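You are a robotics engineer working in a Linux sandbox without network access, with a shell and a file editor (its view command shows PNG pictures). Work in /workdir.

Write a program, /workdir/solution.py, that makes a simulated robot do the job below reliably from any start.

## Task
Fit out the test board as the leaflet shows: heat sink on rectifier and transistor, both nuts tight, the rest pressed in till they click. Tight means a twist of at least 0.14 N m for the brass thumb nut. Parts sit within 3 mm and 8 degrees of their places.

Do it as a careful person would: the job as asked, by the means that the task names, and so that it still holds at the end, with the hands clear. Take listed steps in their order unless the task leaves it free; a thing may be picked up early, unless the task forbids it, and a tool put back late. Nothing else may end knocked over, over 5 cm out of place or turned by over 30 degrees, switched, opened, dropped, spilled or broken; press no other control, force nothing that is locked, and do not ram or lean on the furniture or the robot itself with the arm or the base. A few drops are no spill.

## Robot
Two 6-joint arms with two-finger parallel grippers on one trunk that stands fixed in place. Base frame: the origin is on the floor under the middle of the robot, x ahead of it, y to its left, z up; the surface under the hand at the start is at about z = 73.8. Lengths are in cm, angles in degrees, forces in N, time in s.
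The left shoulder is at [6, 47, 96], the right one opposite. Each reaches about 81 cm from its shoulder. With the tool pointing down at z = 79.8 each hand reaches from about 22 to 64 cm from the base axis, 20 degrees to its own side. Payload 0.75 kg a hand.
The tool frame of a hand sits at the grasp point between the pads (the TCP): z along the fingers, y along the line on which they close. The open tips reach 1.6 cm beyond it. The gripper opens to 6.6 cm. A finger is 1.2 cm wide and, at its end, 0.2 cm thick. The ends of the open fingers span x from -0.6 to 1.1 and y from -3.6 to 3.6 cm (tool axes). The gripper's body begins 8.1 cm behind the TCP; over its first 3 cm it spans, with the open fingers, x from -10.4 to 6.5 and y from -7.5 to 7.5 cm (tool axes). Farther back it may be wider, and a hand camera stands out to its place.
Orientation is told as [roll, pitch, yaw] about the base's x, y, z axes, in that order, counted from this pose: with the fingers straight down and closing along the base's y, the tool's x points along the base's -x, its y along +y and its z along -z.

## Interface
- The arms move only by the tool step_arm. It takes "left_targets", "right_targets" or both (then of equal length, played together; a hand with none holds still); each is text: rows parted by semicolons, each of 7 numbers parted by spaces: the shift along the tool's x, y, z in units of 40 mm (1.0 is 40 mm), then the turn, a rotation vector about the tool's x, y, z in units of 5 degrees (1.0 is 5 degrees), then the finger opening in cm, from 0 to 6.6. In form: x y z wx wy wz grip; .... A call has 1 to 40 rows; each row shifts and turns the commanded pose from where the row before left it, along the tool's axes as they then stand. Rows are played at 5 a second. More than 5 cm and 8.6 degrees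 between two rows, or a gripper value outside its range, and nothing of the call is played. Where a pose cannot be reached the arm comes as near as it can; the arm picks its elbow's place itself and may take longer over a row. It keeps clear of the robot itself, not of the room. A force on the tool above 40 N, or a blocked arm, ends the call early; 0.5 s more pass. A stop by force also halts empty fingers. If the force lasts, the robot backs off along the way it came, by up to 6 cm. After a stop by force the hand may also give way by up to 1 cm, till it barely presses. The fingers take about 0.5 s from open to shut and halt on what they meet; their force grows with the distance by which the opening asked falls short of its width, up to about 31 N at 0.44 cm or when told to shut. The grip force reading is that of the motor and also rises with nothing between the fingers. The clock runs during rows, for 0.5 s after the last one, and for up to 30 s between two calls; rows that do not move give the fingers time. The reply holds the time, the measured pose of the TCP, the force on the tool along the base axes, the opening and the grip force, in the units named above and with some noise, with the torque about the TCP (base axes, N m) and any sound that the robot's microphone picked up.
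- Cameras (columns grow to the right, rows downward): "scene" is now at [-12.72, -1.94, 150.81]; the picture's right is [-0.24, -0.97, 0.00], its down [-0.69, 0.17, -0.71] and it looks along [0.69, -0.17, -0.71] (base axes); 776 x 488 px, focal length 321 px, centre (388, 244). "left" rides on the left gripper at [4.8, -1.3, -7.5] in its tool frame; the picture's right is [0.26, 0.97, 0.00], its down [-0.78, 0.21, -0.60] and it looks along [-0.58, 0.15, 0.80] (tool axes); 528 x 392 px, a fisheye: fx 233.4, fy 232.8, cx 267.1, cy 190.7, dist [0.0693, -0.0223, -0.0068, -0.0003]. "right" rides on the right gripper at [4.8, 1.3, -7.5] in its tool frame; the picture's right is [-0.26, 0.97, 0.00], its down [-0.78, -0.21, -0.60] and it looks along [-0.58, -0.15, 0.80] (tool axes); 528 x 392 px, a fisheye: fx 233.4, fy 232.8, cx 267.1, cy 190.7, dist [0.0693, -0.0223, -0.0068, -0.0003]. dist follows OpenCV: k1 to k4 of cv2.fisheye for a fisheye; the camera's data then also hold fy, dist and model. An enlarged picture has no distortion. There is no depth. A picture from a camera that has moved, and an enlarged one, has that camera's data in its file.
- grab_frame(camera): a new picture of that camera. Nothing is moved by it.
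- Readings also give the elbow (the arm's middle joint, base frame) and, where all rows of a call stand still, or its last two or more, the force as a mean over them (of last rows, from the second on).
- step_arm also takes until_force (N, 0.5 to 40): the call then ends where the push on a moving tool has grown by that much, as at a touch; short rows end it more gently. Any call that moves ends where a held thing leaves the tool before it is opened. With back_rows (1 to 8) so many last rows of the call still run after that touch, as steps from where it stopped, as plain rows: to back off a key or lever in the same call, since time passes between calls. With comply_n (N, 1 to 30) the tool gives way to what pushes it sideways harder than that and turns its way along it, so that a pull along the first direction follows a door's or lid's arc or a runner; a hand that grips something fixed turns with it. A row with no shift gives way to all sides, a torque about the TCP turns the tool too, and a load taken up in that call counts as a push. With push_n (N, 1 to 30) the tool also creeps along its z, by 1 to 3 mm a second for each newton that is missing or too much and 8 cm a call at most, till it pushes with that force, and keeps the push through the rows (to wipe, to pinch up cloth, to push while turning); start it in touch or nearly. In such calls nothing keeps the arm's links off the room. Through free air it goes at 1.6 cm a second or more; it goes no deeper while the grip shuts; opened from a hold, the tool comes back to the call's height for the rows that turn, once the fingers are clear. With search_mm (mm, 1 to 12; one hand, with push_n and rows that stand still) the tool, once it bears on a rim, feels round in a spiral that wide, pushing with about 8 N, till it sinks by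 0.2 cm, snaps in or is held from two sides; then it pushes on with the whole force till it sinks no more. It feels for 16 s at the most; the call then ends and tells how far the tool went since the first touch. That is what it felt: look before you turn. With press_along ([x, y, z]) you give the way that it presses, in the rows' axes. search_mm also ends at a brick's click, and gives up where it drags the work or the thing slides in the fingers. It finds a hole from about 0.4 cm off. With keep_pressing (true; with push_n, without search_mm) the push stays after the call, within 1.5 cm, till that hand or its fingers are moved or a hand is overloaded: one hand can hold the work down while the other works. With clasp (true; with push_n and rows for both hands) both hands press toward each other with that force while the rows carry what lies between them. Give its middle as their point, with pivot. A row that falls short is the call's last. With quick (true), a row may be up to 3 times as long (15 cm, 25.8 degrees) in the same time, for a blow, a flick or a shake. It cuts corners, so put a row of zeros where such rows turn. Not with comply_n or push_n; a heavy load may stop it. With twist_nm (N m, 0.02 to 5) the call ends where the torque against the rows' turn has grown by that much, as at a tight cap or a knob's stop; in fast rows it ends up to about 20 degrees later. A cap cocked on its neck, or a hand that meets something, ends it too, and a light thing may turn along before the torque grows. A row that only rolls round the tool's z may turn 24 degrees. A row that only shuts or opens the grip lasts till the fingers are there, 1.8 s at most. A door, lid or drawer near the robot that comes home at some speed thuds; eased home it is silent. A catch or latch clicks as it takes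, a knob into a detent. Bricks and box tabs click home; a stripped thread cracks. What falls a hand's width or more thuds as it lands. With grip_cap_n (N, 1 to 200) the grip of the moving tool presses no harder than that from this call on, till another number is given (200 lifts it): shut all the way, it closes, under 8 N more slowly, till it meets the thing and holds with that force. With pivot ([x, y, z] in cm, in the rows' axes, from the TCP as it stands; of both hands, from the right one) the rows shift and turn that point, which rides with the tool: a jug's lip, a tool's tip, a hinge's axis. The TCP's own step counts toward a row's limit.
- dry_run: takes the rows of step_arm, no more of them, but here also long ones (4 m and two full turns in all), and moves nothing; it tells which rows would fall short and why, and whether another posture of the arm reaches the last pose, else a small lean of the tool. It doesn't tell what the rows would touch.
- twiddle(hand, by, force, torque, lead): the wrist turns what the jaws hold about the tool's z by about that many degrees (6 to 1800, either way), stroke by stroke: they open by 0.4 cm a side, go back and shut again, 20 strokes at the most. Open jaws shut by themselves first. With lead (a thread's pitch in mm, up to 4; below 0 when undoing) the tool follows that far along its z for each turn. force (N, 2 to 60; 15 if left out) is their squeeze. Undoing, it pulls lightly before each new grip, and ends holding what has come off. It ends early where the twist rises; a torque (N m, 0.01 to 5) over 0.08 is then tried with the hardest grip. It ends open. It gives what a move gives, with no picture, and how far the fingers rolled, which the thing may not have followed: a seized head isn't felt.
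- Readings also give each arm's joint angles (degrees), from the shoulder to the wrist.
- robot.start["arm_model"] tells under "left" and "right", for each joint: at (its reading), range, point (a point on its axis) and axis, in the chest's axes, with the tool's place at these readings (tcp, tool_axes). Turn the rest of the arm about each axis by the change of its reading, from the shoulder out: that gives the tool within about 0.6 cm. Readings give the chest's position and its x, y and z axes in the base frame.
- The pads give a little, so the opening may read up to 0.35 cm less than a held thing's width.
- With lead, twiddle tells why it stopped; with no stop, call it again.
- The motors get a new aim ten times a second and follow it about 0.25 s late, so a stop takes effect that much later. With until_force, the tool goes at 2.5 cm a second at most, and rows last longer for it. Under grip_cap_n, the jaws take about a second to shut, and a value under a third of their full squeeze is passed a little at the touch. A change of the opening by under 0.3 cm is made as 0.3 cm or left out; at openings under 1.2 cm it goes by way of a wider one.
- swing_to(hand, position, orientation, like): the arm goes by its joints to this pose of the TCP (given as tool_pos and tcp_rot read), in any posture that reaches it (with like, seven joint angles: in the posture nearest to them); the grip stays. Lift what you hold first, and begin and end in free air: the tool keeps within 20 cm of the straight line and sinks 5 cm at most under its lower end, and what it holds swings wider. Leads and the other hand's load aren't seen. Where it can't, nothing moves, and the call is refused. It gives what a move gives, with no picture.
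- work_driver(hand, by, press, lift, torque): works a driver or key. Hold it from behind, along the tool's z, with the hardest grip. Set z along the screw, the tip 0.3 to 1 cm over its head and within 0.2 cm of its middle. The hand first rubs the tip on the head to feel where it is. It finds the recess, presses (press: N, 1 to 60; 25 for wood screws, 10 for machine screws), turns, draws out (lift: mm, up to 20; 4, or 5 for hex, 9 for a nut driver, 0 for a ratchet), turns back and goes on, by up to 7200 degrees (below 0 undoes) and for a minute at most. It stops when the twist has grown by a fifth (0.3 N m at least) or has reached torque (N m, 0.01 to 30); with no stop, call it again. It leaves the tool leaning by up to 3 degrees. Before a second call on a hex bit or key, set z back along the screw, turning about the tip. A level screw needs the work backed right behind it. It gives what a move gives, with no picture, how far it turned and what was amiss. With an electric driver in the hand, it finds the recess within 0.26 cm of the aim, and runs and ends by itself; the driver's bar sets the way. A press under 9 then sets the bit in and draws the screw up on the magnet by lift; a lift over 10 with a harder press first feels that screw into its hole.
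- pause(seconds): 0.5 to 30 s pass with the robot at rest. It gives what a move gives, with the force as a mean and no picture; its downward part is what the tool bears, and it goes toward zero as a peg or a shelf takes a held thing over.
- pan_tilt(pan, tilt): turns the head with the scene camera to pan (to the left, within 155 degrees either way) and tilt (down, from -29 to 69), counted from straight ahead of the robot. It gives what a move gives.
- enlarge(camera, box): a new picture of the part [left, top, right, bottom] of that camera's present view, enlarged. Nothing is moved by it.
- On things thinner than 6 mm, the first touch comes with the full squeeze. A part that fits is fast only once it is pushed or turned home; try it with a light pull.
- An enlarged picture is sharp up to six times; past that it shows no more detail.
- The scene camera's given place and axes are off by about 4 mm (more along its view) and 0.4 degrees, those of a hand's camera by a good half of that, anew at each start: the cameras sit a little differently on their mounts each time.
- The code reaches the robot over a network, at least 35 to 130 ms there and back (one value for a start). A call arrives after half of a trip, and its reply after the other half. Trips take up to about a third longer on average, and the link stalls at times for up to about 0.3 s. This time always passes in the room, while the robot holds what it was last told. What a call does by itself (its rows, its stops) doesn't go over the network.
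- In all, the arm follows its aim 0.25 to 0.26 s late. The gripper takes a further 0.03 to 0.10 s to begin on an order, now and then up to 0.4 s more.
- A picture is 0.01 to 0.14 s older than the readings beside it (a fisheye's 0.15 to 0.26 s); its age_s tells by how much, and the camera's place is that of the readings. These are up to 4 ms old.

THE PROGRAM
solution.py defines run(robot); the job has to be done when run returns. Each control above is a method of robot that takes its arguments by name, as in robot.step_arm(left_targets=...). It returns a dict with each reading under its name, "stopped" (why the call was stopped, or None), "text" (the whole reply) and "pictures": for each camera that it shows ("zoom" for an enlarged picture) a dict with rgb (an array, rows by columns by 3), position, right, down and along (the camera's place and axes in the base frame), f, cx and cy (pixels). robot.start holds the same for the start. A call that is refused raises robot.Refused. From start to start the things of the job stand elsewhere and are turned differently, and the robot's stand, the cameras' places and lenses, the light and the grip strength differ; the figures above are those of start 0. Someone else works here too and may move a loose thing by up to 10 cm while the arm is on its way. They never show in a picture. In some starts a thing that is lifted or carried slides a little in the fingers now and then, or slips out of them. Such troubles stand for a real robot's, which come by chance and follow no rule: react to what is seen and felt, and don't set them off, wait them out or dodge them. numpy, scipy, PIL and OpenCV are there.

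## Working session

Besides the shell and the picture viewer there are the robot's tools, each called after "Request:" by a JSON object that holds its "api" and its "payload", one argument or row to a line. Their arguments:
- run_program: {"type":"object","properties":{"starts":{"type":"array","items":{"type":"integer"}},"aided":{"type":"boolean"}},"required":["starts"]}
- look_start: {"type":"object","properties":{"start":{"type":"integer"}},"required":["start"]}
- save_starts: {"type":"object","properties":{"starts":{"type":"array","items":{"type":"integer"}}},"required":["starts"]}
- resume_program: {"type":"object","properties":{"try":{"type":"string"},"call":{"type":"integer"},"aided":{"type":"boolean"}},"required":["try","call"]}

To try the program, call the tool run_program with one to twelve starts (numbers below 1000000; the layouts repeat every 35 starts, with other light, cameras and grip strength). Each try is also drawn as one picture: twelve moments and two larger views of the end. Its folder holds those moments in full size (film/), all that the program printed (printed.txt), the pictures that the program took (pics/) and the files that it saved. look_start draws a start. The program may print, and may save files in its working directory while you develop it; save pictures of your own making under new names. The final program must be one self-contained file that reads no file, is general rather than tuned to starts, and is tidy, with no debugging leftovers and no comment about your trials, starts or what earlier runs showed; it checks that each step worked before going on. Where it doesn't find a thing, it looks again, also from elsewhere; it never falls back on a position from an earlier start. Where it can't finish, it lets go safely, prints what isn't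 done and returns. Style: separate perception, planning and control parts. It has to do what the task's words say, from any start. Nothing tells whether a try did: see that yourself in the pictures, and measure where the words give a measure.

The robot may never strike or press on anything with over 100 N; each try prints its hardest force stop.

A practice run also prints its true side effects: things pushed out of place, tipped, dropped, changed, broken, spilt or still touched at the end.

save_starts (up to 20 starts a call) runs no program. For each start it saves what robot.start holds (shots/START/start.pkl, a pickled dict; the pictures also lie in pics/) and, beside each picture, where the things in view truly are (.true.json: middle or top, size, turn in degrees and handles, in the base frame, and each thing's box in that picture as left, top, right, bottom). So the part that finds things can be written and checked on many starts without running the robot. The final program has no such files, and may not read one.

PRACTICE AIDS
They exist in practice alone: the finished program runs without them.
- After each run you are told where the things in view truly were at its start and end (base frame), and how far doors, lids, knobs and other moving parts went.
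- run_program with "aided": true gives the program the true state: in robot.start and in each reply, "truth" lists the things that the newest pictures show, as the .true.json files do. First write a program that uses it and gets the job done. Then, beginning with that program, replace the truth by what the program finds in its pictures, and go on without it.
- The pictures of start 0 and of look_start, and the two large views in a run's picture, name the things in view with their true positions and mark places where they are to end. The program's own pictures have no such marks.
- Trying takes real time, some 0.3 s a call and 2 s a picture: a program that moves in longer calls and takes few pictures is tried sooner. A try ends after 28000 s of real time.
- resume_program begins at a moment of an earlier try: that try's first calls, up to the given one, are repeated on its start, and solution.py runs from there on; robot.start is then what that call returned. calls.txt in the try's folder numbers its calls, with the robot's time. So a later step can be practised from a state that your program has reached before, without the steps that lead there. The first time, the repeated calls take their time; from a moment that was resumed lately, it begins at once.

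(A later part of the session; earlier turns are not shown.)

```bash
cd /workdir && cat src/g_scene.py
```

```text
# =============================================================================================
# Perception: what is known of the scene
# =============================================================================================

class Mishap(Exception):
    """A step didn't work out; the text tells what was seen or felt."""


def arm_bodies(arm):
    """An arm's fingers, hand and forearm as bodies that hide things."""
    tool, points, _ = arm.chain.frames(arm.q)
    forearm = Solid(np.vstack([end + block((5.0, 5.0, 5.0)).corners for end in points[2:4]]))
    return ([(tool @ pose(None, (0, side * arm.width / 2, 0)), FINGERS[side], 0.12) for side in (-1, 1)],
            [(tool, PALM + [LENS], 0.3), (np.eye(4), [forearm], 0.0)])


class Scene:
    """Takes the pictures, and keeps the list of parts and their poses up to date from them."""

    AREA = np.array([[-22.0, -52.0], [7.0, 31.0]])
    WIDE_AREA = np.array([[-23.0, -60.0], [13.0, 33.0]])

    def __init__(self, robot, rig, arms):
        self.robot, self.rig, self.arms = robot, rig, arms
        self.lenses = {name: View(picture) for name, picture in robot.start["pictures"].items()}
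        self.parts, self.refuted = [], []

    def look(self, camera, point, size):
        """An enlarged view of so many cm around a point."""
        lens = self.lenses[camera]
        joints = None if camera == "scene" else self.arms[camera].q
        lens.pose = self.rig.camera(camera, lens.reading if joints is None else joints)
        half = size / 2 / norm(point - lens.eye) * lens.focal[0] * (lens.size / lens.size[1] if joints is None else 1)
        half = np.clip(half, lens.size / 13 if joints is None else 30, lens.size / 2 - 1 if joints is None else 130)
        middle = np.clip(lens.project(point), half, lens.size - half)
        reply = self.robot.enlarge(camera=camera, box=np.r_[middle - half, middle + half].astype(int).tolist())
        bodies = []
        for hand, arm in self.arms.items():
            fingers, rest = arm_bodies(arm)
            bodies += fingers + ([] if hand == camera else rest)
        return self.rig.view(reply["pictures"]["zoom"], camera, joints).behind(bodies, point, size)

    def look_at(self, camera, part, spare=4.0):
        return self.look(camera, part.centre, part.kind.span + spare)

    def others(self, part):
        return [other for other in self.parts if other is not part]

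    def screened(self, view, part, centre=None):
        """A view with the things in its way that may hide a part."""
        bodies = [(other.pose, other.kind.solids, 0.06) for other in self.others(part)]
        bodies += [(self.rig.board, BOARD_BODIES, -0.03)]
        return view.behind(bodies, part.centre if centre is None else centre, part.kind.span / 2 + 1.0)

    def find_board(self):
        """A first guess of the board's pose from the head's camera, which is then turned to the work."""
        view = self.rig.view(self.robot.grab_frame(camera="scene")["pictures"]["scene"], "scene")
        board = search_board(view, pose(turn("z", -90), (52.0, 5.0, BOARD_HEIGHT)), (24, 18), range(-12, 13, 3))
        self.rig.first_guess = board
        self.robot.pan_tilt(pan=math.degrees(math.atan2(board[1, 3] - 9, board[0, 3])), tilt=53)
        self.lenses["scene"] = View(self.robot.grab_frame(camera="scene")["pictures"]["scene"])
        return self.sight_board("scene")

    def sight_board(self, camera):
        """Calibrates a camera, and its arm, by one more view of the board. False if that isn't seen well."""
        T = self.rig.board
        view = self.look(camera, T[:3, 3], 23.0)
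        T = search_board(view, T, (4, 4), range(-9, 10))
        T = fit_shape([view], BOARD_SHAPE, T, (1, 1, 0.05, 0.5, 0.5, 5), (0.5, 0.4, 0.3, 0.3)).pose
        fit = fit_shape([view], BOARD_SHAPE, T, (1, 1, 1, 5, 5, 5), (0.4, 0.3, 0.3, 0.2, 0.2, 0.12, 0.08, 0.05, 0.05))
        if fit.support > 0.45:
            self.rig.add(view, fit)
            self.rig.solve()
        return fit.support > 0.45

    def on_board(self, spots):
        local = apply(inverse(self.rig.board), np.c_[spots, np.zeros(len(spots))])
        return (np.abs(local[:, :2]) < np.array(BOARD_FRAME) / 2).all(1)

    def missing(self):
        """The kinds of those parts that the leaflet asks for and that aren't known to be anywhere."""
        kinds = [place.kind for place in PLACES]
        for part in self.parts:
            kinds.remove(part.kind)
        return kinds

    def overview(self):
        """Features of enlarged pictures that cover the table."""
        points = [self.rig.board[:3, 3] + (x, y, -1.0) for x in (-14.0, 0.0) for y in (-40.0, -12.0, 16.0)]
        return [Features(self.look("scene", point, 24.0), point) for point in points]

    def survey(self, pictures):
        """Finds all loose parts anew. Those that lie as before keep what is known of them."""
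        known = [part for part in self.parts if not part.place]
        self.parts = [part for part in self.parts if part.place]
        self.search(pictures, known=known)

    def search(self, pictures, anyhow=False, known=()):
        """Looks for the missing parts on the table; anyhow also looks farther, on the board and for odd poses."""
        low, high = self.rig.board[:2, 3] + (self.WIDE_AREA if anyhow else self.AREA)
        sightings = []
        for kind in dict.fromkeys(self.missing()):
            sightings += search_area(pictures, kind, low, high, lambda spots: ~self.on_board(spots), FLOOR_GUESS, anyhow)
            for height in (0.0, 0.6, 1.6) if anyhow else ():
                corners = self.rig.board[:2, 3] + np.array([[-0.5], [0.5]]) * BOARD_FRAME[::-1]
                sightings += search_area(pictures, kind, *corners, self.on_board, BOARD_HEIGHT + height, True, 3)

        def as_before(sighting):
            return next((part for part in known if part.views and part.kind is sighting.kind
                         and norm(part.centre - sighting.centre) < 0.7), None)

        for sighting in sorted(sightings, key=lambda sighting: -sighting.merit - 0.3 * bool(as_before(sighting))):
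            part = as_before(sighting) or Part(sighting.kind, sighting.pose, 0.5 * sighting.sureness)
            refuted = sum(kind is part.kind and norm(at - part.centre) < 1.0 for kind, at in self.refuted)
            if (part.kind in self.missing() and sighting.merit > (0.2 if anyhow or part.views else 0.3) + 0.25 * refuted
                    and not any(overlap(part, other) for other in self.parts)):
                self.parts.append(part)
                note("seen", part.kind.name, part.centre, round(sighting.merit, 2), round(part.sureness, 1), quiet=1)  #DEV

    def forget(self, part):
        self.parts = self.others(part)

    def examine(self, part, view):
        """Corrects the pose of a loose part, and which end is its top, from a close view."""
        view, kind = self.screened(view, part), part.kind
        features = Features(view, part.centre, 0.5)
        height = part.corners[:, 2].min()
        height = height if height > TABLE_HEIGHT + 0.8 else FLOOR_GUESS
        seen = examined(features, kind, part.pose, height, not part.views)
        if part.views and (seen.support < 0.6 or norm(seen.centre - part.centre) > 0.6):
            part.views = []
            seen = examined(features, kind, part.pose, height, True)
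        rivals = [examined(features, other, shifted(part.pose, part.centre - apply(part.pose, other.middle)), height, True)
                  for other in KINDS.values() if other.colour == kind.colour and other is not kind
                  and not part.views and not part.sureness > 2 and abs(other.span - kind.span) < 1.0]
        note("examine", kind.name, "merit %.2f sup %.2f sure %.1f" % (seen.merit, seen.support, seen.sureness), seen.centre - part.centre, [round(r.merit, 2) for r in rivals] or "", show=(view, kind, seen.pose))  #DEV
        if seen.merit < 0.18 or seen.support < 0.5 or any(rival.merit > 1.2 * seen.merit for rival in rivals):
            self.refuted.append((kind, part.centre))
            self.forget(part)
            raise Mishap(f"the {kind.name} isn't where it was seen")
        agreement = seen.pose[:3, 2] @ part.pose[:3, 2]
        sureness = seen.sureness + part.sureness * round(agreement) * (norm(seen.centre - part.centre) < 1.5)
        T = seen.pose @ kind.upended if sureness < 0 and kind.marked else seen.pose
        flat = fit_shape([view], kind.shape, laid_flat(kind, T), (0.3, 0.3, 0.15, 0.3, 0.3, 3), (0.2, 0.12, 0.08, 0.05),
                         pivot=seen.centre)
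        part.leaning = flat.support < seen.support - 0.07 or part.leaning and bool(part.views)
        note("  flat", "%.2f" % flat.support, "tilt %.1f" % norm(difference(laid_flat(kind, T), kind.levelled(T))[3:]), part.leaning, truth(part), quiet=1)  #DEV
        T, tilt = (T, 3.0) if part.leaning else (flat.pose, 0.2)
        part.views = part.views[-1:] + [view]
        if len(part.views) > 1:
            T = fit_shape(part.views, kind.shape, T, (1, 1, 0.25, tilt, tilt, 8), (0.3, 0.2, 0.12, 0.08),
                          pivot=seen.centre).pose
            T = fit_shape([view], kind.shape, T, (0.08, 0.08, 0.08, tilt / 4, tilt / 4, 0.7), (0.12, 0.08, 0.05),
                          pivot=seen.centre).pose
        part.pose, part.sureness = kind.levelled(T), abs(sureness)

    def board_seen(self, view):
        """The board's pose as a view shows it."""
        board = self.rig.board
        screened = view.behind([(part.pose, part.kind.solids, 0.1) for part in self.parts], board[:3, 3], 16.0)
        spread = (0.1, 0.1, 0.1, 0.1, 0.1, 0.2) if view.camera == "scene" else (0.25, 0.25, 0.15, 0.3, 0.3, 0.6)
        fit = fit_shape([screened], BOARD_SHAPE, board, spread, (0.4, 0.3, 0.2, 0.12, 0.08, 0.05, 0.05))
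        note("  board", view.camera, difference(fit.pose, board), "sup %.2f len %.0f" % (fit.support, fit.length), quiet=1)  #DEV
        return fit.pose if fit.support > 0.4 and fit.length > 5 else board

    def board_view(self, camera, point, size):
        """A view of a spot on the board, with the board's pose as it shows it."""
        view = self.look(camera, point, size)
        return view, self.board_seen(view)

    def board_overview(self):
        return self.board_view("scene", self.rig.board[:3, 3] + UP, 21.0)

    def fit_on_board(self, views, part, expected, spread, pivot=None):
        """The fit of a part, in the board's frame, to such views."""
        views = [self.screened(view, part).within(board) for view, board in views]
        fit = fit_shape(views, part.kind.shape, expected, spread, (0.3, 0.2, 0.12, 0.08, 0.05, 0.05), pivot=pivot)
        note("on board" if pivot is not None else "  board part", part.kind.name, difference(fit.pose, expected), "sd", np.sqrt(np.diag(fit.covariance))[:3], "sup %.2f len %.1f" % (fit.support, fit.length), truth(part), show=(views[-1], part.kind, fit.pose) if pivot is not None else None, quiet=pivot is None)  #DEV
        return fit

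    def see_held(self, hold):
        """Corrects how a part sits in a hand from that hand's camera, and returns the view."""
        arm, part = hold.arm, hold.part
        view = self.look(arm.hand, part.centre - UP, max(part.kind.span + 3.0, 9.0))
        fit = found_in_hand(view.within(arm.tool), part.kind, hold.first_grip)
        change = difference(fit.pose, hold.first_grip)
        note("in hand", change, "sup %.2f len %.1f" % (fit.support, fit.length), show=(view, part.kind, arm.tool @ fit.pose))  #DEV
        if fit.support > 0.35:
            hold.grip = fit.pose
            if norm(change[:3]) > 0.3 or norm(change[3:]) > 3:
                hold.first_grip = fit.pose
        hold.follow()
        return view

    def see_over_board(self, hold):
        """The fit of a held part in the board's frame, from pictures that show both."""
        views = [self.see_held(hold), self.look("scene", hold.part.centre, 18.0)]
        views = [(view, self.board_seen(view)) for view in views]
        into_board = inverse(views[0][1])
        return self.fit_on_board(views, hold.part, into_board @ hold.part.pose, (0.15, 0.15, 0.15, 1, 1, 1),
                                 apply(into_board @ hold.arm.tool, TIP))

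    def see_in_place(self, part, place, views):
        """Corrects the pose of a part that should sit in a place; True if it does and rests on no wall."""
        kind = part.kind
        seated = kind.nearest_like(place.pose, inverse(self.rig.board) @ part.pose)
        guesses = [seated]
        for side in np.vstack([np.eye(3)[:2], -np.eye(3)[:2]]) if place.wall_height else ():
            length = np.abs(side) @ kind.size
            guesses += turned(shifted(seated, 0.25 * side), place.at - side * length / 2, np.cross(side, UP),
                              [math.degrees(place.wall_height / length)])
        fits = [self.fit_on_board(views, part, guess, (0.12, 0.12, 0.1, 2, 2, 3)) for guess in guesses]
        fit = max(fits, key=lambda fit: fit.support + 0.04 * (fit is fits[0]))
        part.pose = self.rig.board @ fit.pose
        miss = norm(apply(fit.pose, kind.middle) - apply(seated, kind.middle))
        note("in place?", kind.name, fits.index(fit), np.array([f.support for f in fits]), difference(fit.pose, seated), truth(part))  #DEV
        return fit.support > 0.45 and miss < 0.28 and angle_between(fit.pose[:3, 2], UP) < 4.0

    def see_nut(self, nut, place, views):
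        """Corrects the pose of a nut that should be on its stud, and tells how high it stands; None if it isn't there."""
        fits = [self.fit_on_board(views, nut, shifted(place.pose, UP * height), (0.03, 0.03, 0.2, 0.3, 0.3, 0.3))
                for height in (0.1, 0.55, 1.0)]
        fit = max(fits, key=lambda fit: fit.support)
        nut.pose = self.rig.board @ fit.pose
        return fit.pose[2, 3] - place.at[2] if fit.support > 0.5 else None

    def review(self):
        """Forgets those parts that were put in their places and are now seen not to be there."""
        views = [self.board_overview()]
        placed = [part for part in self.parts if part.place]
        last_step = max((part.place.step for part in placed), default=0)
        for part in placed:
            if part.place.fixing == SCREWED:
                there = self.see_nut(part, part.place, views) is not None
            elif part.place.fixing == LAID:
                there = part.place.step < last_step or self.see_in_place(part, part.place, views)
            else:
                fit = self.fit_on_board(views, part, inverse(self.rig.board) @ part.pose, (0.1, 0.1, 0.1, 2, 2, 2))
                there = fit.support > 0.35 or fit.length < 4
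            if not there:
                print(f"The {part.kind.name} is no longer in its place.")
                self.forget(part)

    def see_flutes(self, nut, hand):
        """The angle at which the flutes of a nut stand, as a complex number that goes round once for each flute."""
        view = self.look(hand, nut.centre, 4.0)
        T = fit_shape([view], nut.kind.shape, nut.pose, (0.2, 0.2, 0.1, 0.3, 0.3, 0.1)).pose
        ring = circle(2.08, 360)
        flank = np.array([T[:3, 3] + ring + UP * height for height in np.arange(0.6, 1.1, 0.1)])
        facing = (unit(view.eye - flank[-1]) * unit(ring)).sum(1) > 0.12
        facing &= view.shows(flank[0]) & view.shows(flank[-1])
        tones = np.log(sample(view.image, view.project(flank)) + 25.0).mean(0)
        steps = np.linalg.norm(np.roll(tones, 1, 0) - np.roll(tones, -1, 0), axis=1)[facing]
        steps = steps / (steps + np.median(steps) * 2 + 1e-6) if len(steps) else steps
        waves = ((ring[facing] @ (1, 1j, 0)) / 1.04) ** FLUTES
        return (steps - steps.sum() / max(len(steps), 1)) @ waves


def overlap(one, other):
    """Whether the middle of either part lies in or close by the other."""
    return any(solid.depth(apply(inverse(a.pose), b.centre)) < 0.4 * b.kind.size.min()
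               for a, b in ((one, other), (other, one)) for solid in a.kind.solids)
```

```bash
cd /workdir && cat src/h_plan.py
```

```text
# =============================================================================================
# Planning: free space, grasps and regrasps
# =============================================================================================

def skin(solids, spacing):
    """Points spread over the faces of solids."""
    points = []
    for solid in solids:
        for a, b, c in solid.corners[solid.hull.simplices]:
            count = math.ceil(max(norm(b - a), norm(c - a), norm(c - b)) / spacing * 2)
            points += [a + (b - a) * i / count + (c - a) * j / count
                       for i in range(count + 1) for j in range(count + 1 - i)]
    points = np.array(points)
    _, first = np.unique(np.floor(points / spacing), axis=0, return_index=True)
    return np.vstack([points[first]] + [solid.corners for solid in solids])


BLADE_POINTS = skin(FINGERS[1][:1], 0.3)
BLADE_POINTS = BLADE_POINTS[BLADE_POINTS[:, 2] > -2.5]
FINGER_POINTS = np.vstack([BLADE_POINTS, skin(FINGERS[1], 1.0)])
PALM_POINTS = skin(PALM + [LENS], 1.5)
KEEL = np.vstack([solid.corners for solid in PALM + [LENS]])


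def finger_points(opening, points=FINGER_POINTS):
    points = points + (0.0, opening / 2, 0.0)
    return np.vstack([points, points * (1, -1, 1)])


class Terrain:
    """The height of everything on the table, seen from above."""

    CELL, LOW, HIGH = 0.1, np.array([0.0, -80.0]), np.array([90.0, 70.0])

    def __init__(self, board, parts, floor=TABLE_HEIGHT):
        self.heights = np.full(np.round((self.HIGH - self.LOW) / self.CELL).astype(int), floor, np.float32)
        self.floor, self.widened = floor, {}
        bodies = [apply(board, body.corners) for body in BOARD_BODIES]
        bodies += [apply(part.pose, solid.corners) for part in parts for solid in part.kind.solids]
        for corners in sorted(bodies, key=lambda corners: corners[:, 2].max()):
            outline = cv2.convexHull(np.int32((corners[:, 1::-1] - self.LOW[::-1]) / self.CELL * 16))
            cv2.fillConvexPoly(self.heights, outline, max(float(corners[:, 2].max()), floor), cv2.LINE_8, 4)
        self.heights[:round(DECK_FRONT / self.CELL)] = DECK_HEIGHT
        ys = self.LOW[1] + self.CELL * np.arange(self.heights.shape[1])
        self.heights[:round(PEDESTAL_FRONT / self.CELL), np.abs(ys) > PEDESTAL_SIDE] = PEDESTAL_HEIGHT
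        behind = self.heights[round((board[0, 3] + CLUTTER_BEHIND) / self.CELL):]
        behind[:] = np.minimum(BOARD_HEIGHT + CLUTTER_SLOPE * self.CELL * np.arange(len(behind)), CLUTTER_HEIGHT)[:, None]

    def over(self, points, margin):
        """How far points lie above everything within a margin around them, less that margin."""
        if margin not in self.widened:
            cells = 2 * round(margin / self.CELL) + 1
            form = cv2.MORPH_ELLIPSE if margin < 1 else cv2.MORPH_RECT
            self.widened[margin] = cv2.dilate(self.heights, cv2.getStructuringElement(form, (cells, cells)))
        cells = np.rint((points[..., :2] - self.LOW) / self.CELL).astype(int)
        cells = np.clip(cells, 0, np.array(self.heights.shape) - 1)
        return points[..., 2] - self.widened[margin][cells[..., 0], cells[..., 1]] - margin

    def crowding(self, tools, opening):
        """A cost for how near the gripper comes to things at each tool pose; infinite if it touches."""
        fingers, palm = apply_each(tools, finger_points(opening)), apply_each(tools, PALM_POINTS)
        cost = np.zeros(len(tools))
        for points, margin, price in ((fingers, 0.0, np.inf), (fingers, 0.1, 0.8), (fingers, 0.2, 0.25),
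                                      (fingers, 0.4, 0.1), (palm, 0.3, np.inf), (palm, 0.8, 0.4)):
            cost[self.over(points, margin).min(1) < 0] += price
        return cost


class Grasps:
    """All ways to hold a kind of part: the tool's poses in the part's frame, widths and costs."""

    def __init__(self, kind):
        found = []
        for at, x, y, cost in kind.grips:
            across, width = unit((x, y, 0.0)), 2 * math.hypot(x, y)
            blades = finger_points(width + 0.1, BLADE_POINTS)
            for angle, side in itertools.product(range(-180, 180, 5), (1, -1) if kind.folds == 1 else (1,)):
                along = from_rotvec(across * angle) @ -UP
                rot = np.column_stack([np.cross(side * across, along), side * across, along])
                tool = pose(rot, at + (0.08 + 0.22 * (1 - along[2] ** 2) ** 2) * along - rot @ TIP)
                if all(solid.depth(apply(tool, blades)).min() > 0 for solid in kind.solids):
                    found.append((tool, width, cost))
        self.tools, self.widths, self.costs = (np.array(column) for column in zip(*found))


class Transfer:
    """One carry: which hand takes a part how, and the pose at which it sets it down, finally or not."""

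    def __init__(self, hand, grasp, width, start, end, final):
        self.hand, self.grasp, self.width, self.start, self.end, self.final = hand, grasp, width, start, end, final


class Ratchet:
    """The tool's poses, a step of angle apart and clockwise, for one stroke on a nut that is right down."""

    OPENING = 3.2

    def __init__(self, hand, tools, step):
        self.hand, self.tools, self.step = hand, tools, step
        self.stroke = step * (len(tools) - 1)

    def poses(self, angle, height):
        """Poses for a stroke of about so many degrees that begins at a height."""
        count = min(len(self.tools), 1 + max(1, round(angle / self.step)))
        first = (len(self.tools) - count) // 2
        return np.array([shifted(T, UP * max(0.0, height - PITCH * i * self.step / 360))
                         for i, T in enumerate(self.tools[first:first + count])])

    def between(self, one, other):
        """The poses from the one turned most like one pose back to that most like another."""
        start, end = (np.abs(self.tools[:, :3, :3] - T[:3, :3]).sum((1, 2)).argmin() for T in (one, other))
        return self.tools[np.linspace(start, end, 1 + abs(end - start)).round().astype(int)]


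def paced(path):
    """Every so many postures of a fine path, so that no joint has to hurry from one to the next."""
    effort = np.r_[0.0, np.cumsum((np.abs(np.diff(path, axis=0)) / (4, 3, 3, 7, 7, 8)).max(1))]
    marks = np.linspace(0, effort[-1], 1 + max(1, math.ceil(effort[-1])))[1:]
    return np.column_stack([np.interp(marks, effort, angles) for angles in path.T])


class Station:
    """A pose of a part, with the cost of each hand taking or leaving it there by each grasp.

    The costs leave out the things around till crowding has been added.
    """

    def __init__(self, planner, kind, T, terrain, spare, pressing=False):
        self.grasps, self.terrain, self.spare = planner.grasps(kind), terrain, spare
        self.poses = T @ kind.alike
        self.tools = self.poses[:, None] @ self.grasps.tools
        above = (self.tools[..., 2, :3] @ KEEL.T).min(-1) + self.tools[..., 2, 3] > terrain.floor + 0.3
        self.all_costs = np.full((2, *above.shape), np.inf)
        self.all_costs[:, above] = [planner.strain(hand, self.tools[above], pressing) for hand in HANDS]
        self.costs, self.complete = self.all_costs.min(1), False

    def add_crowding(self):
        for width in np.unique(self.grasps.widths):
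            chosen = (self.all_costs < self.costs[:, None] + 1.5).any(0) & (self.grasps.widths == width)
            opening = min(width + self.spare, FULL_OPENING)
            self.all_costs[:, chosen] += self.terrain.crowding(self.tools[chosen], opening)
            self.all_costs[:, ~chosen & (self.grasps.widths == width)] = np.inf
        self.costs, self.complete = self.all_costs.min(1), True

    def pose(self, hand, grasp):
        return self.poses[self.all_costs[hand, :, grasp].argmin()]


class Planner:
    """Plans views, the order of work, and the cheapest series of carries, by way of the table if need be."""

    ROOM_TO_PICK, ROOM_TO_FREE = 0.9, 0.5
    CARRY_COST = 1.5
    VIEWED = np.array([-2.5, 0.0, 7.5])

    def __init__(self, rig):
        self.rig = rig
        self.known_grasps = {}

    def grasps(self, kind):
        if kind not in self.known_grasps:
            self.known_grasps[kind] = Grasps(kind)
        return self.known_grasps[kind]

    def strain(self, hand, tools, pressing=False):
        """A cost for leaning far, nearing the joints' limits and, to press, seeing badly; infinite if out of reach."""
        chain = self.rig.chains[hand]
        room = chain.room(chain.posture(tools))
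        lean = np.degrees(np.arccos(np.clip(-tools[..., 2, 2], -1, 1)))
        cost = (lean / 70) ** 2 + np.maximum(0, 1 - room / (12 if pressing else 7)) ** 2 * 2
        if pressing:
            cost += 0.5 * (1 + tools[..., 2, :3] @ unit(TIP - np.array(CAMERA_PLACES[hand]) * (1, 0, 1))) ** 2
        cost += 2 * np.maximum(0, 0.5 - room)
        return np.where((room > -1.5) & (lean < 64), cost, np.inf)

    def board_views(self, hand):
        """Postures from which a hand's camera sees the board in many different ways."""
        chain, middle = self.rig.chains[hand], self.rig.board[:3, 3]
        heading = math.degrees(math.atan2(*(middle - chain.shoulder)[1::-1]))
        for distance, lean, aside, roll in ((26, 45, 0, 0), (42, 58, 0, 0), (19, 25, 0, 0), (22, 40, 35, -40),
                                            (22, 40, -35, 40), (20, 50, 0, 80), (24, 30, 0, 165), (20, 50, 0, -80)):
            sight = turn("z", heading + aside) @ turn("y", -lean)
            rot = sight @ TOOL_DOWN @ turn("z", roll) @ turn("y", 30)
            q = chain.solve(pose(rot, middle + distance * sight[:, 2] - rot @ CAMERA_PLACES[hand]), 3.0)
            if q is not None:
                yield q

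    def viewpoint(self, part, terrain, arms, shunned=()):
        """The hand and posture for a close look at a part, at one of its ends if its top isn't known."""
        rots = np.array([turn("z", heading) @ turn("y", -lean) @ TOOL_DOWN @ turn("z", roll)
                         for lean in (0, 20, 40) for heading in range(0, 360, 30 if lean else 360)
                         for roll in range(0, 360, 30)])
        tools = np.array([pose(rot, part.centre - rot @ self.VIEWED * stretch) for rot in rots
                          for stretch in (1.0, 1.0 + part.kind.span / 8)])
        clear = terrain.over(apply_each(tools, np.vstack([finger_points(FULL_OPENING), PALM_POINTS])), 1.2).min(1) > 0
        best = []
        for hand, arm in arms.items():
            eyes = apply_each(tools, np.array([CAMERA_PLACES[hand]]))[:, 0] - part.centre
            rays, q = unit(eyes), arm.chain.posture(tools)
            hidden = terrain.over(part.centre + rays[:, None] * np.arange(0.5, 9, 0.5)[:, None], 0.2).min(1) < 0
            cost = self.strain(hand, tools) + 3 * hidden + 4 * (rays[:, 2] - 0.85) ** 2 + np.abs(q - arm.q).max(1) / 300
            cost += np.abs(np.linalg.norm(eyes, axis=1) - 14 - 0.6 * part.kind.span) / 15
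            cost += 4 * np.maximum(0, 0.65 - np.abs(rays @ part.pose[:3, 2])) * (part.sureness < 1)
            for eye in shunned:
                cost += 2 * np.maximum(0, rays @ unit(eye - part.centre) - 0.5)
            cost = np.where(clear & np.isfinite(cost), cost, np.inf)
            best.append((cost.min(), hand, q[cost.argmin()]))
        cost, hand, q = min(best, key=lambda entry: entry[0])
        if not np.isfinite(cost):
            raise Mishap(f"no hand can look at the {part.kind.name}")
        return hand, q

    def staging_poses(self, kind, terrain):
        """Poses at which a part might be set down for another grasp, at the roomiest spots near the board."""
        board = self.rig.board[:3, 3]
        taken = (terrain.heights > terrain.floor + 0.4).astype(np.uint8)
        free = cv2.distanceTransform(1 - taken, cv2.DIST_L2, 5) * terrain.CELL
        spots = []
        for y_from, y_to in ((-26, -10), (-10, 0), (0, 10), (10, 22)):
            xs, ys = np.meshgrid(board[0] + np.arange(-17.0, -2, 0.5), board[1] + np.arange(y_from, y_to, 0.5))
            cells = np.rint((np.stack([xs, ys]) - terrain.LOW[:, None, None]) / terrain.CELL).astype(int)
            merit = np.minimum(free[cells[0], cells[1]], kind.span / 2 + 3.0) - 0.02 * np.abs(ys)
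            best = np.unravel_index(merit.argmax(), merit.shape)
            if free[tuple(cells[:, best[0], best[1]])] > min(kind.span / 2 + 0.6, 3.0):
                spots.append((xs[best], ys[best], TABLE_HEIGHT))
        rests = [rest for rest in RESTS[kind] if rest[2, 2] > 0.9 or rest is RESTS[kind][0]]
        rests = [pose(turn("z", yaw)) @ rest for rest in rests
                 for yaw in range(0, 360 if rest[2, 2] < 0.9 else 360 // len(kind.alike), 15)]
        body = skin(kind.solids, 0.4)
        poses = [shifted(rest, spot) for spot in spots for rest in rests]
        return [T for T in poses if terrain.over(apply(T, body), 0.4).min() > -0.5]

    def first_transfer(self, part, goal, others):
        """The first carry on the best way of a part to a goal pose."""
        kind, grasps = part.kind, self.grasps(part.kind)
        floor = float(np.clip(part.corners[:, 2].min() - 0.05, TABLE_HEIGHT - 0.3, TABLE_HEIGHT))
        terrain = Terrain(self.rig.board, others)
        here = Station(self, kind, part.pose, Terrain(self.rig.board, others, floor), self.ROOM_TO_PICK)
        ends = [Station(self, kind, goal, terrain, self.ROOM_TO_FREE, True)]
        here.add_crowding()
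        ends[0].add_crowding()
        carry = grasps.costs + self.CARRY_COST
        if (here.costs + ends[0].costs + carry).min() > 2 * self.CARRY_COST + 0.3:
            ends += [Station(self, kind, T, terrain, self.ROOM_TO_PICK) for T in self.staging_poses(kind, terrain)]
        while True:
            costs = np.array([end.costs for end in ends])
            onward, after = np.r_[0.0, np.full(len(ends) - 1, np.inf)], np.zeros(len(ends), int)
            for _ in range(3):
                options = costs + onward[:, None, None]
                through = (costs + carry + options.min(0)).reshape(len(ends), -1)
                onward[1:], after[1:] = through.min(1)[1:], options.argmin(0).ravel()[through.argmin(1)][1:]
            total = here.costs + carry + costs + onward[:, None, None]
            end, hand, grasp = np.unravel_index(total.argmin(), total.shape)
            if not np.isfinite(total.min()):
                raise Mishap(f"no way is found to take the {kind.name} to its place")
            unsure = [ends[i] for i in {end, after[end], after[after[end]]} if not ends[i].complete]
            if not unsure:
                note("plan", kind.name, HANDS[hand], "final" if end == 0 else "stage", "cost %.1f w %.1f" % (total.min(), grasps.widths[grasp]), "lean", *[round(angle_between((T @ grasps.tools[grasp])[:3, 2], -UP)) for T in (here.pose(hand, grasp), ends[end].pose(hand, grasp))], "room", *[round(float(self.rig.chains[HANDS[hand]].room(self.rig.chains[HANDS[hand]].posture(T @ grasps.tools[grasp])))) for T in (here.pose(hand, grasp), ends[end].pose(hand, grasp))])  #DEV
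                return Transfer(HANDS[hand], grasps.tools[grasp], grasps.widths[grasp], here.pose(hand, grasp),
                                ends[end].pose(hand, grasp), end == 0)
            for station in unsure:
                station.add_crowding()

    def cost_to_leave(self, hold, poses, terrain):
        """The cost of leaving a part, as it is held, at each of some poses."""
        tools = poses @ inverse(hold.grip)
        cost = self.strain(hold.arm.hand, tools)
        reached = np.isfinite(cost)
        cost[reached] += terrain.crowding(tools[reached], min(hold.width + self.ROOM_TO_FREE, FULL_OPENING))
        return cost

    def pusher(self, part, terrain, shift):
        """The hand and the tool's pose for shut fingertips on a part's top, shifted along it."""
        top = apply(part.pose, (shift, 0.0, part.kind.size[2]))
        rots = [turn("z", heading) @ turn("y", -lean) @ TOOL_DOWN @ turn("z", roll) for roll in (0, 180)
                for lean in range(0, 61, 10) for heading in range(0, 360, 10)]
        tools = np.array([pose(rot, top - rot @ (TIP + np.sign(-rot[2, 0].round(2)) * np.array([TIP_HALF_WIDTH, 0, 0])))
                          for rot in rots])
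        crowding = terrain.crowding(pose(None, UP * 0.45) @ tools, 0.0)
        costs = np.array([self.strain(hand, tools, True) + crowding for hand in HANDS])
        if not np.isfinite(costs.min()):
            raise Mishap(f"no hand reaches the top of the {part.kind.name}")
        hand, best = np.unravel_index(costs.argmin(), costs.shape)
        return HANDS[hand], tools[best]

    def ratchet(self, foot, terrain):
        """The widest stroke with which a hand can turn a nut that stands at a point."""
        pinch, step = foot + UP * KINDS["nut"].grips[0][0][2], 360 / FLUTES / 8
        best = None
        for hand, lean in itertools.product(HANDS, range(0, 61, 3)):
            chain = self.rig.chains[hand]
            outward = math.degrees(math.atan2(*(foot - chain.shoulder)[1::-1]))
            rots = [turn("z", outward + heading) @ turn("y", -lean) @ TOOL_DOWN for heading in np.arange(170, -171, -step)]
            tools = np.array([pose(rot, pinch + 0.15 * rot[:, 2] - rot @ TIP) for rot in rots])
            q = chain.posture(tools)
            pace = np.abs(np.gradient(q, axis=0)).max(1) / step
            good = (chain.room(q) > 1.0) & (pace < 6)
            good[good] = terrain.crowding(tools[good], Ratchet.OPENING) < 0.5
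            for usable, run in itertools.groupby(range(len(tools)), lambda i: good[i]):
                run = list(run)
                merit = min(step * (len(run) - 1), 240.0) - 0.2 * lean - 3 * pace[run].max()
                if usable and len(run) > 4 and (best is None or merit > best[0]):
                    best = merit, Ratchet(hand, tools[run], step)
        if best is None:
            raise Mishap("no hand can turn the nut")
        note("ratchet", best[1].hand, best[1].stroke, "lean", round(angle_between(best[1].tools[0][:3, 2], -UP)))  #DEV
        return best[1]

    def next_place(self, places, parts):
        """Of the places of one step, the one that would get hardest to fill once the others are."""
        def cost(place, filled):
            terrain = Terrain(self.rig.board, parts + [Part(other.kind, self.rig.board @ other.pose) for other in filled])
            station = Station(self, place.kind, self.rig.board @ place.pose, terrain, self.ROOM_TO_FREE, True)
            station.add_crowding()
            return min((station.costs + station.grasps.costs).min(), 20.0)

        def regret(place):
            return round(cost(place, [other for other in places if other is not place]) - cost(place, []), 1)

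        return max(places, key=regret) if len(places) > 1 else places[0]


def route(chain, q, goal, terrain, points, margin=1.2):
    """Postures from q to a goal posture: straight up, over all that is in the way, and straight down.

    points, in the tool frame, are kept clear of the terrain.
    """
    ends = [chain.forward(q), chain.forward(goal)]
    count = 3 + int(max(np.abs(goal - q).max() / 6, norm(ends[1][:3, 3] - ends[0][:3, 3]) / 2.5))
    shares = (1 - np.cos(np.linspace(0, np.pi, count))) / 2
    tools = np.array([chain.forward(q + share * (goal - q)) for share in shares])
    lifts = np.maximum(0, -terrain.over(apply_each(tools, points), margin).min(1))
    lifts = np.max([np.pad(lifts, 2, "edge")[i:i + count] for i in range(5)], 0)
    lifts = np.max(lifts - 0.8 * np.abs(np.subtract.outer(range(count), range(count))), 1)
    rising, sinking = (np.linspace(0, lift, 1 + math.ceil(lift / 0.9))[:-1] for lift in lifts[[0, -1]])
    path = chain.posture(np.array([shifted(ends[0], UP * lift) for lift in rising[1:]]
                                  + [shifted(T, UP * lift) for T, lift in zip(tools, lifts)]
                                  + [shifted(ends[1], UP * lift) for lift in sinking[::-1]]))
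    if not np.isfinite(path).all():
        raise Mishap("the arm can't rise over what is in its way")
    return path


class Hunch:
    """Weighted guesses of how far a held part truly is from where it is thought to be, narrowed by touch."""

    PLAY = 0.11

    def __init__(self, covariance):
        random = np.random.default_rng(0)
        self.errors = random.multivariate_normal(np.zeros(2), covariance[:2, :2] + np.eye(2) * 0.07 ** 2, 2000)
        self.errors[::5] *= 2.2
        self.weights = np.ones(len(self.errors))

    def add_miss(self, at):
        """The part came to rest on the rim, thought to be this far from the middle of the opening."""
        self.weights *= 1 - 0.85 * ramp(np.abs(at[:2] + self.errors).max(1), self.PLAY + 0.05, self.PLAY - 0.03)

    def best_aim(self):
        """The sideways offset at which the part is likeliest to go in."""
        aims = grid(0.6, 0.04)
        across = np.linalg.norm(aims[:, None, :2] + self.errors, axis=2)
        return aims[(np.exp(-0.5 * (across / self.PLAY) ** 2) @ self.weights).argmax()]
```

```bash
cd /workdir && cat src/k_skills.py
```

```text
# =============================================================================================
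# Control: handling parts
# =============================================================================================

class Hold:
    """A part between an arm's fingers; grip is its pose in the tool's frame, first_grip that since it last slid."""

    def __init__(self, arm, part, grip, width):
        self.arm, self.part, self.width = arm, part, width
        self.grip = self.first_grip = grip

    def follow(self):
        self.part.pose = self.arm.tool @ self.grip

    def tool_for(self, T, height=0.0):
        """The tool's pose with which the part is at a pose, or so far over it."""
        return shifted(T, UP * height) @ inverse(self.grip)

    @property
    def firm(self):
        return abs(self.arm.width - self.width + 0.1) < 0.45 * min(1.0, self.width)


class Worker:
    """The skills: moving about, picking parts up, setting them down and fixing them in their places."""

    PARKING = {"left": pose(TOOL_DOWN, (30.0, 44.0, 105.0)), "right": pose(TOOL_DOWN, (30.0, -44.0, 105.0))}
    TOUCH, PRESS, HARD_PRESS = 2.5, 22.0, 32.0

    def __init__(self, rig, arms, scene, planner):
        self.rig, self.arms, self.scene, self.planner = rig, arms, scene, planner
        self.hold, self.wrenches, self.nuts_tight = None, {}, False

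    def terrain(self):
        """Everything but a held part; a blanket lies over the table while no part is known."""
        parts = self.scene.others(self.hold and self.hold.part)
        return Terrain(self.rig.board, parts, TABLE_HEIGHT + 5.0 * (not self.scene.parts))

    def parked(self, arm):
        return norm(arm.tool[:3, 3] - self.PARKING[arm.hand][:3, 3]) < 6

    def park(self, arm):
        if not self.parked(arm):
            self.go(arm, arm.chain.posture(self.PARKING[arm.hand]), FULL_OPENING)

    def clear_view(self):
        for arm in self.arms.values():
            self.park(arm)

    def go(self, arm, q, opening=None):
        points = [finger_points(arm.width), finger_points(opening or arm.width), PALM_POINTS]
        if self.hold and self.hold.arm is arm:
            points.append(apply(self.hold.grip, skin(self.hold.part.kind.solids, 0.5)))
        if arm.chain.room(q) < -4:
            raise Mishap("a pose is out of reach")
        arm.follow(route(arm.chain, arm.q, q, self.terrain(), np.vstack(points)), opening=opening)

    def travel(self, arm, q, opening=None):
        """Takes an arm to a posture over all things, with the other arm out of the way."""
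        for other in self.arms.values():
            if other is not arm:
                self.park(other)
        self.go(arm, q, opening)

    def inspect(self, part):
        """Looks at a part closely, from more sides if need be, till it is clear how it lies."""
        eyes = []
        for _ in range(3):
            hand, q = self.planner.viewpoint(part, self.terrain(), self.arms, eyes)
            self.travel(self.arms[hand], q, FULL_OPENING)
            view = self.scene.look_at(hand, part)
            self.scene.examine(part, view)
            eyes.append(view.eye)
            if part.sureness >= 0.9:
                return
        part.sureness = 0.9

    def pick(self, part, transfer):
        """Takes hold of a part. False if it turns out to lie otherwise than was planned for."""
        arm, kind = self.arms[transfer.hand], part.kind
        tool = transfer.start @ transfer.grasp
        height = part.corners[:, 2].max() + 1.3 - apply(tool, TIP)[2]
        opening = min(FULL_OPENING, transfer.width + self.planner.ROOM_TO_PICK)
        self.travel(arm, arm.chain.posture(shifted(tool, UP * height)), opening)
        self.scene.examine(part, self.scene.look_at(arm.hand, part, 3.0))
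        start = kind.nearest_like(part.pose, transfer.start)
        change = difference(start, transfer.start)
        if norm(change[:3]) > 0.5 or norm(change[3:]) > 8:
            return False
        tool = start @ transfer.grasp
        arm.follow(arm.line(shifted(tool, UP * height), tool))
        for _ in range(2):
            miss = apply(arm.tool, TIP) - apply(tool, TIP)
            if 0.15 < norm(miss) < 0.45:
                arm.follow(arm.line(tool))
        note("arrive", miss, difference(arm.tool, tool)[3:])  #DEV
        part.views = []
        if norm(miss) > 0.45:
            raise Mishap(f"the fingers didn't get down around the {kind.name}")
        arm.set_fingers(0.0)
        grip = inverse(arm.tool) @ start
        grip[1, 3] -= apply(grip @ transfer.grasp, TIP)[1]
        hold = Hold(arm, part, grip, transfer.width)
        note("width", arm.width, round(transfer.width, 2))  #DEV
        if not hold.firm:
            width = arm.width
            arm.set_fingers(opening)
            raise Mishap(f"the fingers closed to {width:.1f} cm on the {kind.name}")
        self.hold = hold
        return True

    def carry(self, T, height):
        """Takes the held part to a height over a pose and looks how it now sits in the fingers."""
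        hold = self.hold
        self.travel(hold.arm, hold.arm.chain.posture(hold.tool_for(T, height)))
        hold.follow()
        if not hold.firm:
            raise Mishap(f"the {hold.part.kind.name} has slipped")
        self.scene.see_held(hold)
        if not np.isfinite(self.planner.cost_to_leave(hold, T[None], self.terrain())[0]):
            note("would collide or not reach")  #DEV
            if self.planner.strain(hold.arm.hand, hold.tool_for(T, 0.6)) == np.inf:
                raise Mishap(f"the {hold.part.kind.name} has turned in the fingers")

    def lower(self, T, top, bottom, force):
        """Lowers the held part gently between two heights over a pose, and tells how far from that pose it stops."""
        hold, arm = self.hold, self.hold.arm
        above = hold.tool_for(T, top)
        clear = shifted(arm.tool, UP * max(0.0, top - difference(arm.tool @ hold.grip, T)[2]))
        path = [arm.line(clear, above, above, step=0.3), arm.line(hold.tool_for(T, bottom), step=0.15, start=above)]
        arm.bear_down(np.vstack(path), force)
        hold.follow()
        if not hold.firm:
            raise Mishap(f"the {hold.part.kind.name} has slipped")
        return difference(hold.part.pose, T)[:3]

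    def release(self, room):
        """Opens the fingers and lifts them off the part."""
        hold, arm = self.hold, self.hold.arm
        arm.relax()
        hold.follow()
        arm.set_fingers(min(FULL_OPENING, hold.width + room))
        self.hold = None
        arm.rise(hold.part.corners[:, 2].max() + 1.5 - apply(arm.tool, TIP)[2])

    def put_down(self, T):
        """Sets the held part on the table and sees how it stands."""
        hold = self.hold
        self.carry(T, 1.6)
        off = self.lower(T, 0.6, -0.15, 1.5)
        note("put down", off)  #DEV
        if off[2] > 0.6:
            raise Mishap(f"the {hold.part.kind.name} met something over the table")
        self.release(self.planner.ROOM_TO_PICK)
        self.scene.examine(hold.part, self.scene.look_at(hold.arm.hand, hold.part, 3.0))

    def set_aside(self):
        """Sets the held part down at any free spot, in any way that it can rest."""
        hold = self.hold
        hold.arm.rise(2.5)
        hold.follow()
        self.scene.see_held(hold)
        terrain = self.terrain()
        poses = np.array(self.planner.staging_poses(hold.part.kind, terrain))
        poses = (poses[:, None] @ hold.part.kind.alike).reshape(-1, 4, 4)
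        costs = self.planner.cost_to_leave(hold, poses, terrain)
        if not np.isfinite(costs.min()):
            raise Mishap(f"there is no way to set the {hold.part.kind.name} down")
        self.put_down(poses[costs.argmin()])

    def touch_rim(self, seat, entry):
        """Sets the held part down beside the opening; tells its height there, and how far it drifted on the way."""
        aside = 0.45 * unit(self.hold.arm.tool[:3, 1] * (1, 1, 0))
        for level in entry - np.array([0.0, 0.2, 0.4]):
            off = self.lower(shifted(seat, aside), level + 0.45, level - 0.2, self.TOUCH)
            note(" rim", aside[:2], "->", off[:2], "z %.2f" % (off[2] - entry), truth(self.hold.part))  #DEV
            if off[2] > level - 0.22:
                return off[2], off * (0.4, 0.4, 0)
        raise Mishap(f"the {self.hold.part.kind.name} meets nothing at its place")

    def feel_way_in(self, place, goal):
        """Brings the held part into the mouth of its socket or onto its studs, and returns its seat's pose."""
        hold, arm = self.hold, self.hold.arm
        seat = self.rig.board @ goal
        self.carry(seat, place.entry + 1.6)
        enough = min(0.33, 0.75 * place.entry)
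        for _ in range(4):
            arm.follow(arm.line(shifted(arm.tool, UP * 0.3), hold.tool_for(seat, place.entry + 0.6)))
            hold.follow()
            fit = self.scene.see_over_board(hold)
            frame = hold.part.pose @ inverse(fit.pose)
            seat = frame @ goal
            hunch = Hunch(frame[:3, :3] @ fit.covariance[:3, :3] @ frame[:3, :3].T)
            rim, drift = self.touch_rim(seat, place.entry)
            for count in range(6):
                aim = hunch.best_aim()
                above = shifted(seat, aim - drift)
                off = self.lower(above, rim + 0.4, rim - 0.12, self.TOUCH) + aim - drift
                note(" peck", aim[:2], "->", off[:2], "drop %.2f" % (rim - off[2]), difference(hold.part.pose, seat)[3:], truth(hold.part, place))  #DEV
                if 0.12 < rim - off[2] < enough:
                    arm.bear_down(arm.line(hold.tool_for(above, rim - 0.45), step=0.15), self.TOUCH)
                    hold.follow()
                    off = difference(hold.part.pose, seat)[:3]
                    note("  on", off[:2], "drop %.2f" % (rim - off[2]), truth(hold.part, place))  #DEV
                    enough = max(0.17, enough - 0.04 * (count > 0))
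                if rim - off[2] > enough:
                    return shifted(seat, off * (1, 1, 0) + UP * (rim - place.entry))
                hunch.add_miss(off)
                rim = max(rim, off[2] - 0.12)
                drift += (off - aim) * (1, 1, 0) / (count + 3)
        raise Mishap(f"the {hold.part.kind.name} didn't go into its place")

    def sink(self, seat, force):
        """Pushes the held part on down to its seat, and tells how high over that it stays."""
        hold, arm = self.hold, self.hold.arm
        arm.bear_down(arm.line(hold.tool_for(seat, -0.05), step=0.15), force, 3 + round(force / 5))
        hold.follow()
        note(" sink", force, difference(hold.part.pose, seat), arm.sounds, truth(hold.part))  #DEV
        return difference(hold.part.pose, seat)[2]

    def check_seat(self, part, place, hand):
        """Looks from a hand, and then from the head with the arms out of the way, whether a part is in its place."""
        views = [self.scene.board_view(hand, part.centre, part.kind.span + 7.0)]
        self.clear_view()
        if not self.scene.see_in_place(part, place, views + [self.scene.board_overview()]):
            raise Mishap(f"the {part.kind.name} isn't seen in its place")

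    def lay(self, place, goal):
        part, arm = self.hold.part, self.hold.arm
        for _ in range(3):
            if self.sink(self.feel_way_in(place, goal), self.TOUCH) < 0.22:
                break
            arm.rise(place.entry + 0.5)
        else:
            raise Mishap(f"the {part.kind.name} doesn't lie flat")
        self.release(self.planner.ROOM_TO_FREE)
        self.check_seat(part, place, arm.hand)

    def click(self, place, goal):
        part, arm = self.hold.part, self.hold.arm
        arm.sounds = []
        for attempt in range(2):
            if attempt:
                arm.rise(place.entry + 0.5)
            self.sink(self.feel_way_in(place, goal), self.PRESS)
            arm.relax()
            if arm.sounds[-1:] == ["snap"]:
                break
        self.release(self.planner.ROOM_TO_FREE)
        if arm.sounds[-1:] == ["snap"]:
            part.pose = self.rig.board @ goal
        else:
            self.check_seat(part, place, arm.hand)
            if not self.press_top(part):
                raise Mishap(f"the {part.kind.name} didn't click")

    def press_top(self, part):
        """Pushes on a part's top with shut fingers; True if it clicks."""
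        for shift in (0.0, 0.25):
            hand, tool = self.planner.pusher(part, self.terrain(), shift)
            arm = self.arms[hand]
            self.travel(arm, arm.chain.posture(shifted(tool, UP * 1.5)), 0.0)
            arm.follow(arm.line(shifted(tool, UP * 0.4)))
            arm.sounds = []
            arm.bear_down(arm.line(shifted(tool, -UP * 0.15), step=0.15), self.HARD_PRESS, 8)
            note(" top", difference(arm.tool, tool), arm.sounds, truth(part))  #DEV
            arm.relax()
            arm.rise(2.0)
            if "snap" in arm.sounds:
                return True
        return False

    def screw(self, place, goal):
        """Puts the held nut on its stud."""
        nut, arm = self.hold.part, self.hold.arm
        self.feel_way_in(place, goal)
        arm.bear_down(arm.line(shifted(arm.tool, -UP * 0.15)), self.TOUCH)
        self.release(self.planner.ROOM_TO_PICK)
        self.wrenches[place], self.nuts_tight = Wrench(self, nut, place), False

    def tighten_nuts(self):
        """Tightens both nuts by turns, for one alone would lever the heat sink off the parts under it."""
        first, second = self.wrenches.values()
        first.run_down()
        second.run_down()
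        second.tighten(3)
        first.tighten(3)
        second.tighten(5)
        self.nuts_tight = True


class Wrench:
    """Turns a nut on its stud stroke by stroke, and keeps count of how high it stands over the heat sink."""

    FIRST_THREAD, NEARLY_DOWN, DOWN = 0.53, 0.08, 0.05
    TWIST = 0.18

    def __init__(self, worker, nut, place):
        self.worker, self.scene, self.nut, self.place = worker, worker.scene, nut, place
        self.foot = apply(worker.rig.board, place.at)
        self.height, self.shift = self.FIRST_THREAD, np.zeros(3)
        self.stalls = 0
        self.ratchet = self.arm = None
        self.seen_height()

    def seen_height(self):
        self.worker.clear_view()
        height = self.scene.see_nut(self.nut, self.place, [self.scene.board_overview()])
        note("nut height", height, self.height, truth(self.nut))  #DEV
        if height is None:
            raise Mishap("the nut isn't seen on its stud")
        return height

    def approach(self):
        """Brings the open fingers down around the nut."""
        worker = self.worker
        self.ratchet = worker.planner.ratchet(self.foot, Terrain(worker.rig.board, self.scene.others(self.nut)))
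        self.arm = arm = worker.arms[self.ratchet.hand]
        middle = self.ratchet.poses(2 * self.ratchet.step, self.height)[1]
        worker.travel(arm, arm.chain.posture(shifted(middle, UP * 1.8)), Ratchet.OPENING)
        self.shift = apply(self.scene.board_view(arm.hand, self.nut.centre, 12.0)[1], self.place.at) - self.foot
        arm.follow(arm.line(shifted(middle, self.shift + UP * 0.5)))

    def stroke(self, angle):
        """Takes the nut, turns it by up to an angle and lets go."""
        arm, ratchet = self.arm, self.ratchet
        tools = pose(None, self.shift) @ ratchet.poses(angle, self.height)
        way_back = pose(None, self.shift + UP * (max(self.height, 0.0) + 0.3)) @ ratchet.between(arm.tool, tools[0])
        arm.follow(paced(arm.chain.posture(np.concatenate([way_back, tools[:1]]))), familiar=True)
        for _ in range(3):
            miss = apply(arm.tool, TIP) - apply(tools[0], TIP)
            if norm(miss) < 0.25:
                break
            arm.follow(arm.line(shifted(tools[0], UP * 0.4), tools[0]))
        path = paced(arm.chain.posture(tools))
        push, twist = 2.0 * (self.height > self.FIRST_THREAD - PITCH), self.TWIST * (self.height < self.DOWN)
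        path = np.vstack([path, path[-1]])
        aims = arm.aims(path, [arm.chain.torques(q, push, twist) for q in path])
        arm.set_fingers(0.0)
        if abs(arm.width - self.nut.kind.size[0]) > 0.55:
            arm.set_fingers(Ratchet.OPENING)
            raise Mishap("the fingers don't find the nut on its stud")
        self.stalls += self.height < self.DOWN
        arm.play(aims)
        note("stroke", "miss", miss, "end", difference(arm.tool, tools[-1])[[0, 1, 2, 5]], "w", arm.width, "Mz", arm.reply[arm.hand + "_moment"][2], "h %.3f" % self.height, (truth(self.nut) or "")[15:])  #DEV
        arm.set_fingers(Ratchet.OPENING)
        self.height -= PITCH * ratchet.step * (len(tools) - 1) / 360

    def run_down(self):
        """Turns the nut down till it is seen to be just short of the heat sink."""
        for _ in range(4):
            if self.height < self.NEARLY_DOWN + 0.01:
                return
            self.approach()
            while self.height > self.NEARLY_DOWN + 0.005:
                self.stroke((self.height - self.NEARLY_DOWN) / PITCH * 360)
            self.arm.rise(2.5)
            seen = self.seen_height()
            self.height = seen - 0.05 if seen > self.NEARLY_DOWN + 0.15 else self.height
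        raise Mishap("the nut doesn't run down its stud")

    def tighten(self, stalls):
        """Turns the nut on till it has withstood the hardest grip in so many strokes in a row.

        Each stroke ends half a flute on, so the flutes show whether the nut has followed.
        """
        if self.stalls >= stalls:
            return
        self.approach()
        flute = 360 / FLUTES
        angle = flute * (min(2, math.floor(self.ratchet.stroke / flute - 0.49)) + 0.5)
        before = self.scene.see_flutes(self.nut, self.arm.hand)
        while self.stalls < stalls:
            if self.height < -0.3:
                raise Mishap("the nut doesn't get tight")
            self.stroke(angle)
            after = self.scene.see_flutes(self.nut, self.arm.hand)
            note("flutes", angle, "%.1f" % (np.degrees(np.angle(after * np.conj(before))) / FLUTES), "%.1f" % abs(after), (truth(self.nut) or "")[5:])  #DEV
            if abs(np.angle(after * np.conj(before))) > 0.9:
                self.stalls = 0
            before = after
        self.arm.rise(2.5)
```

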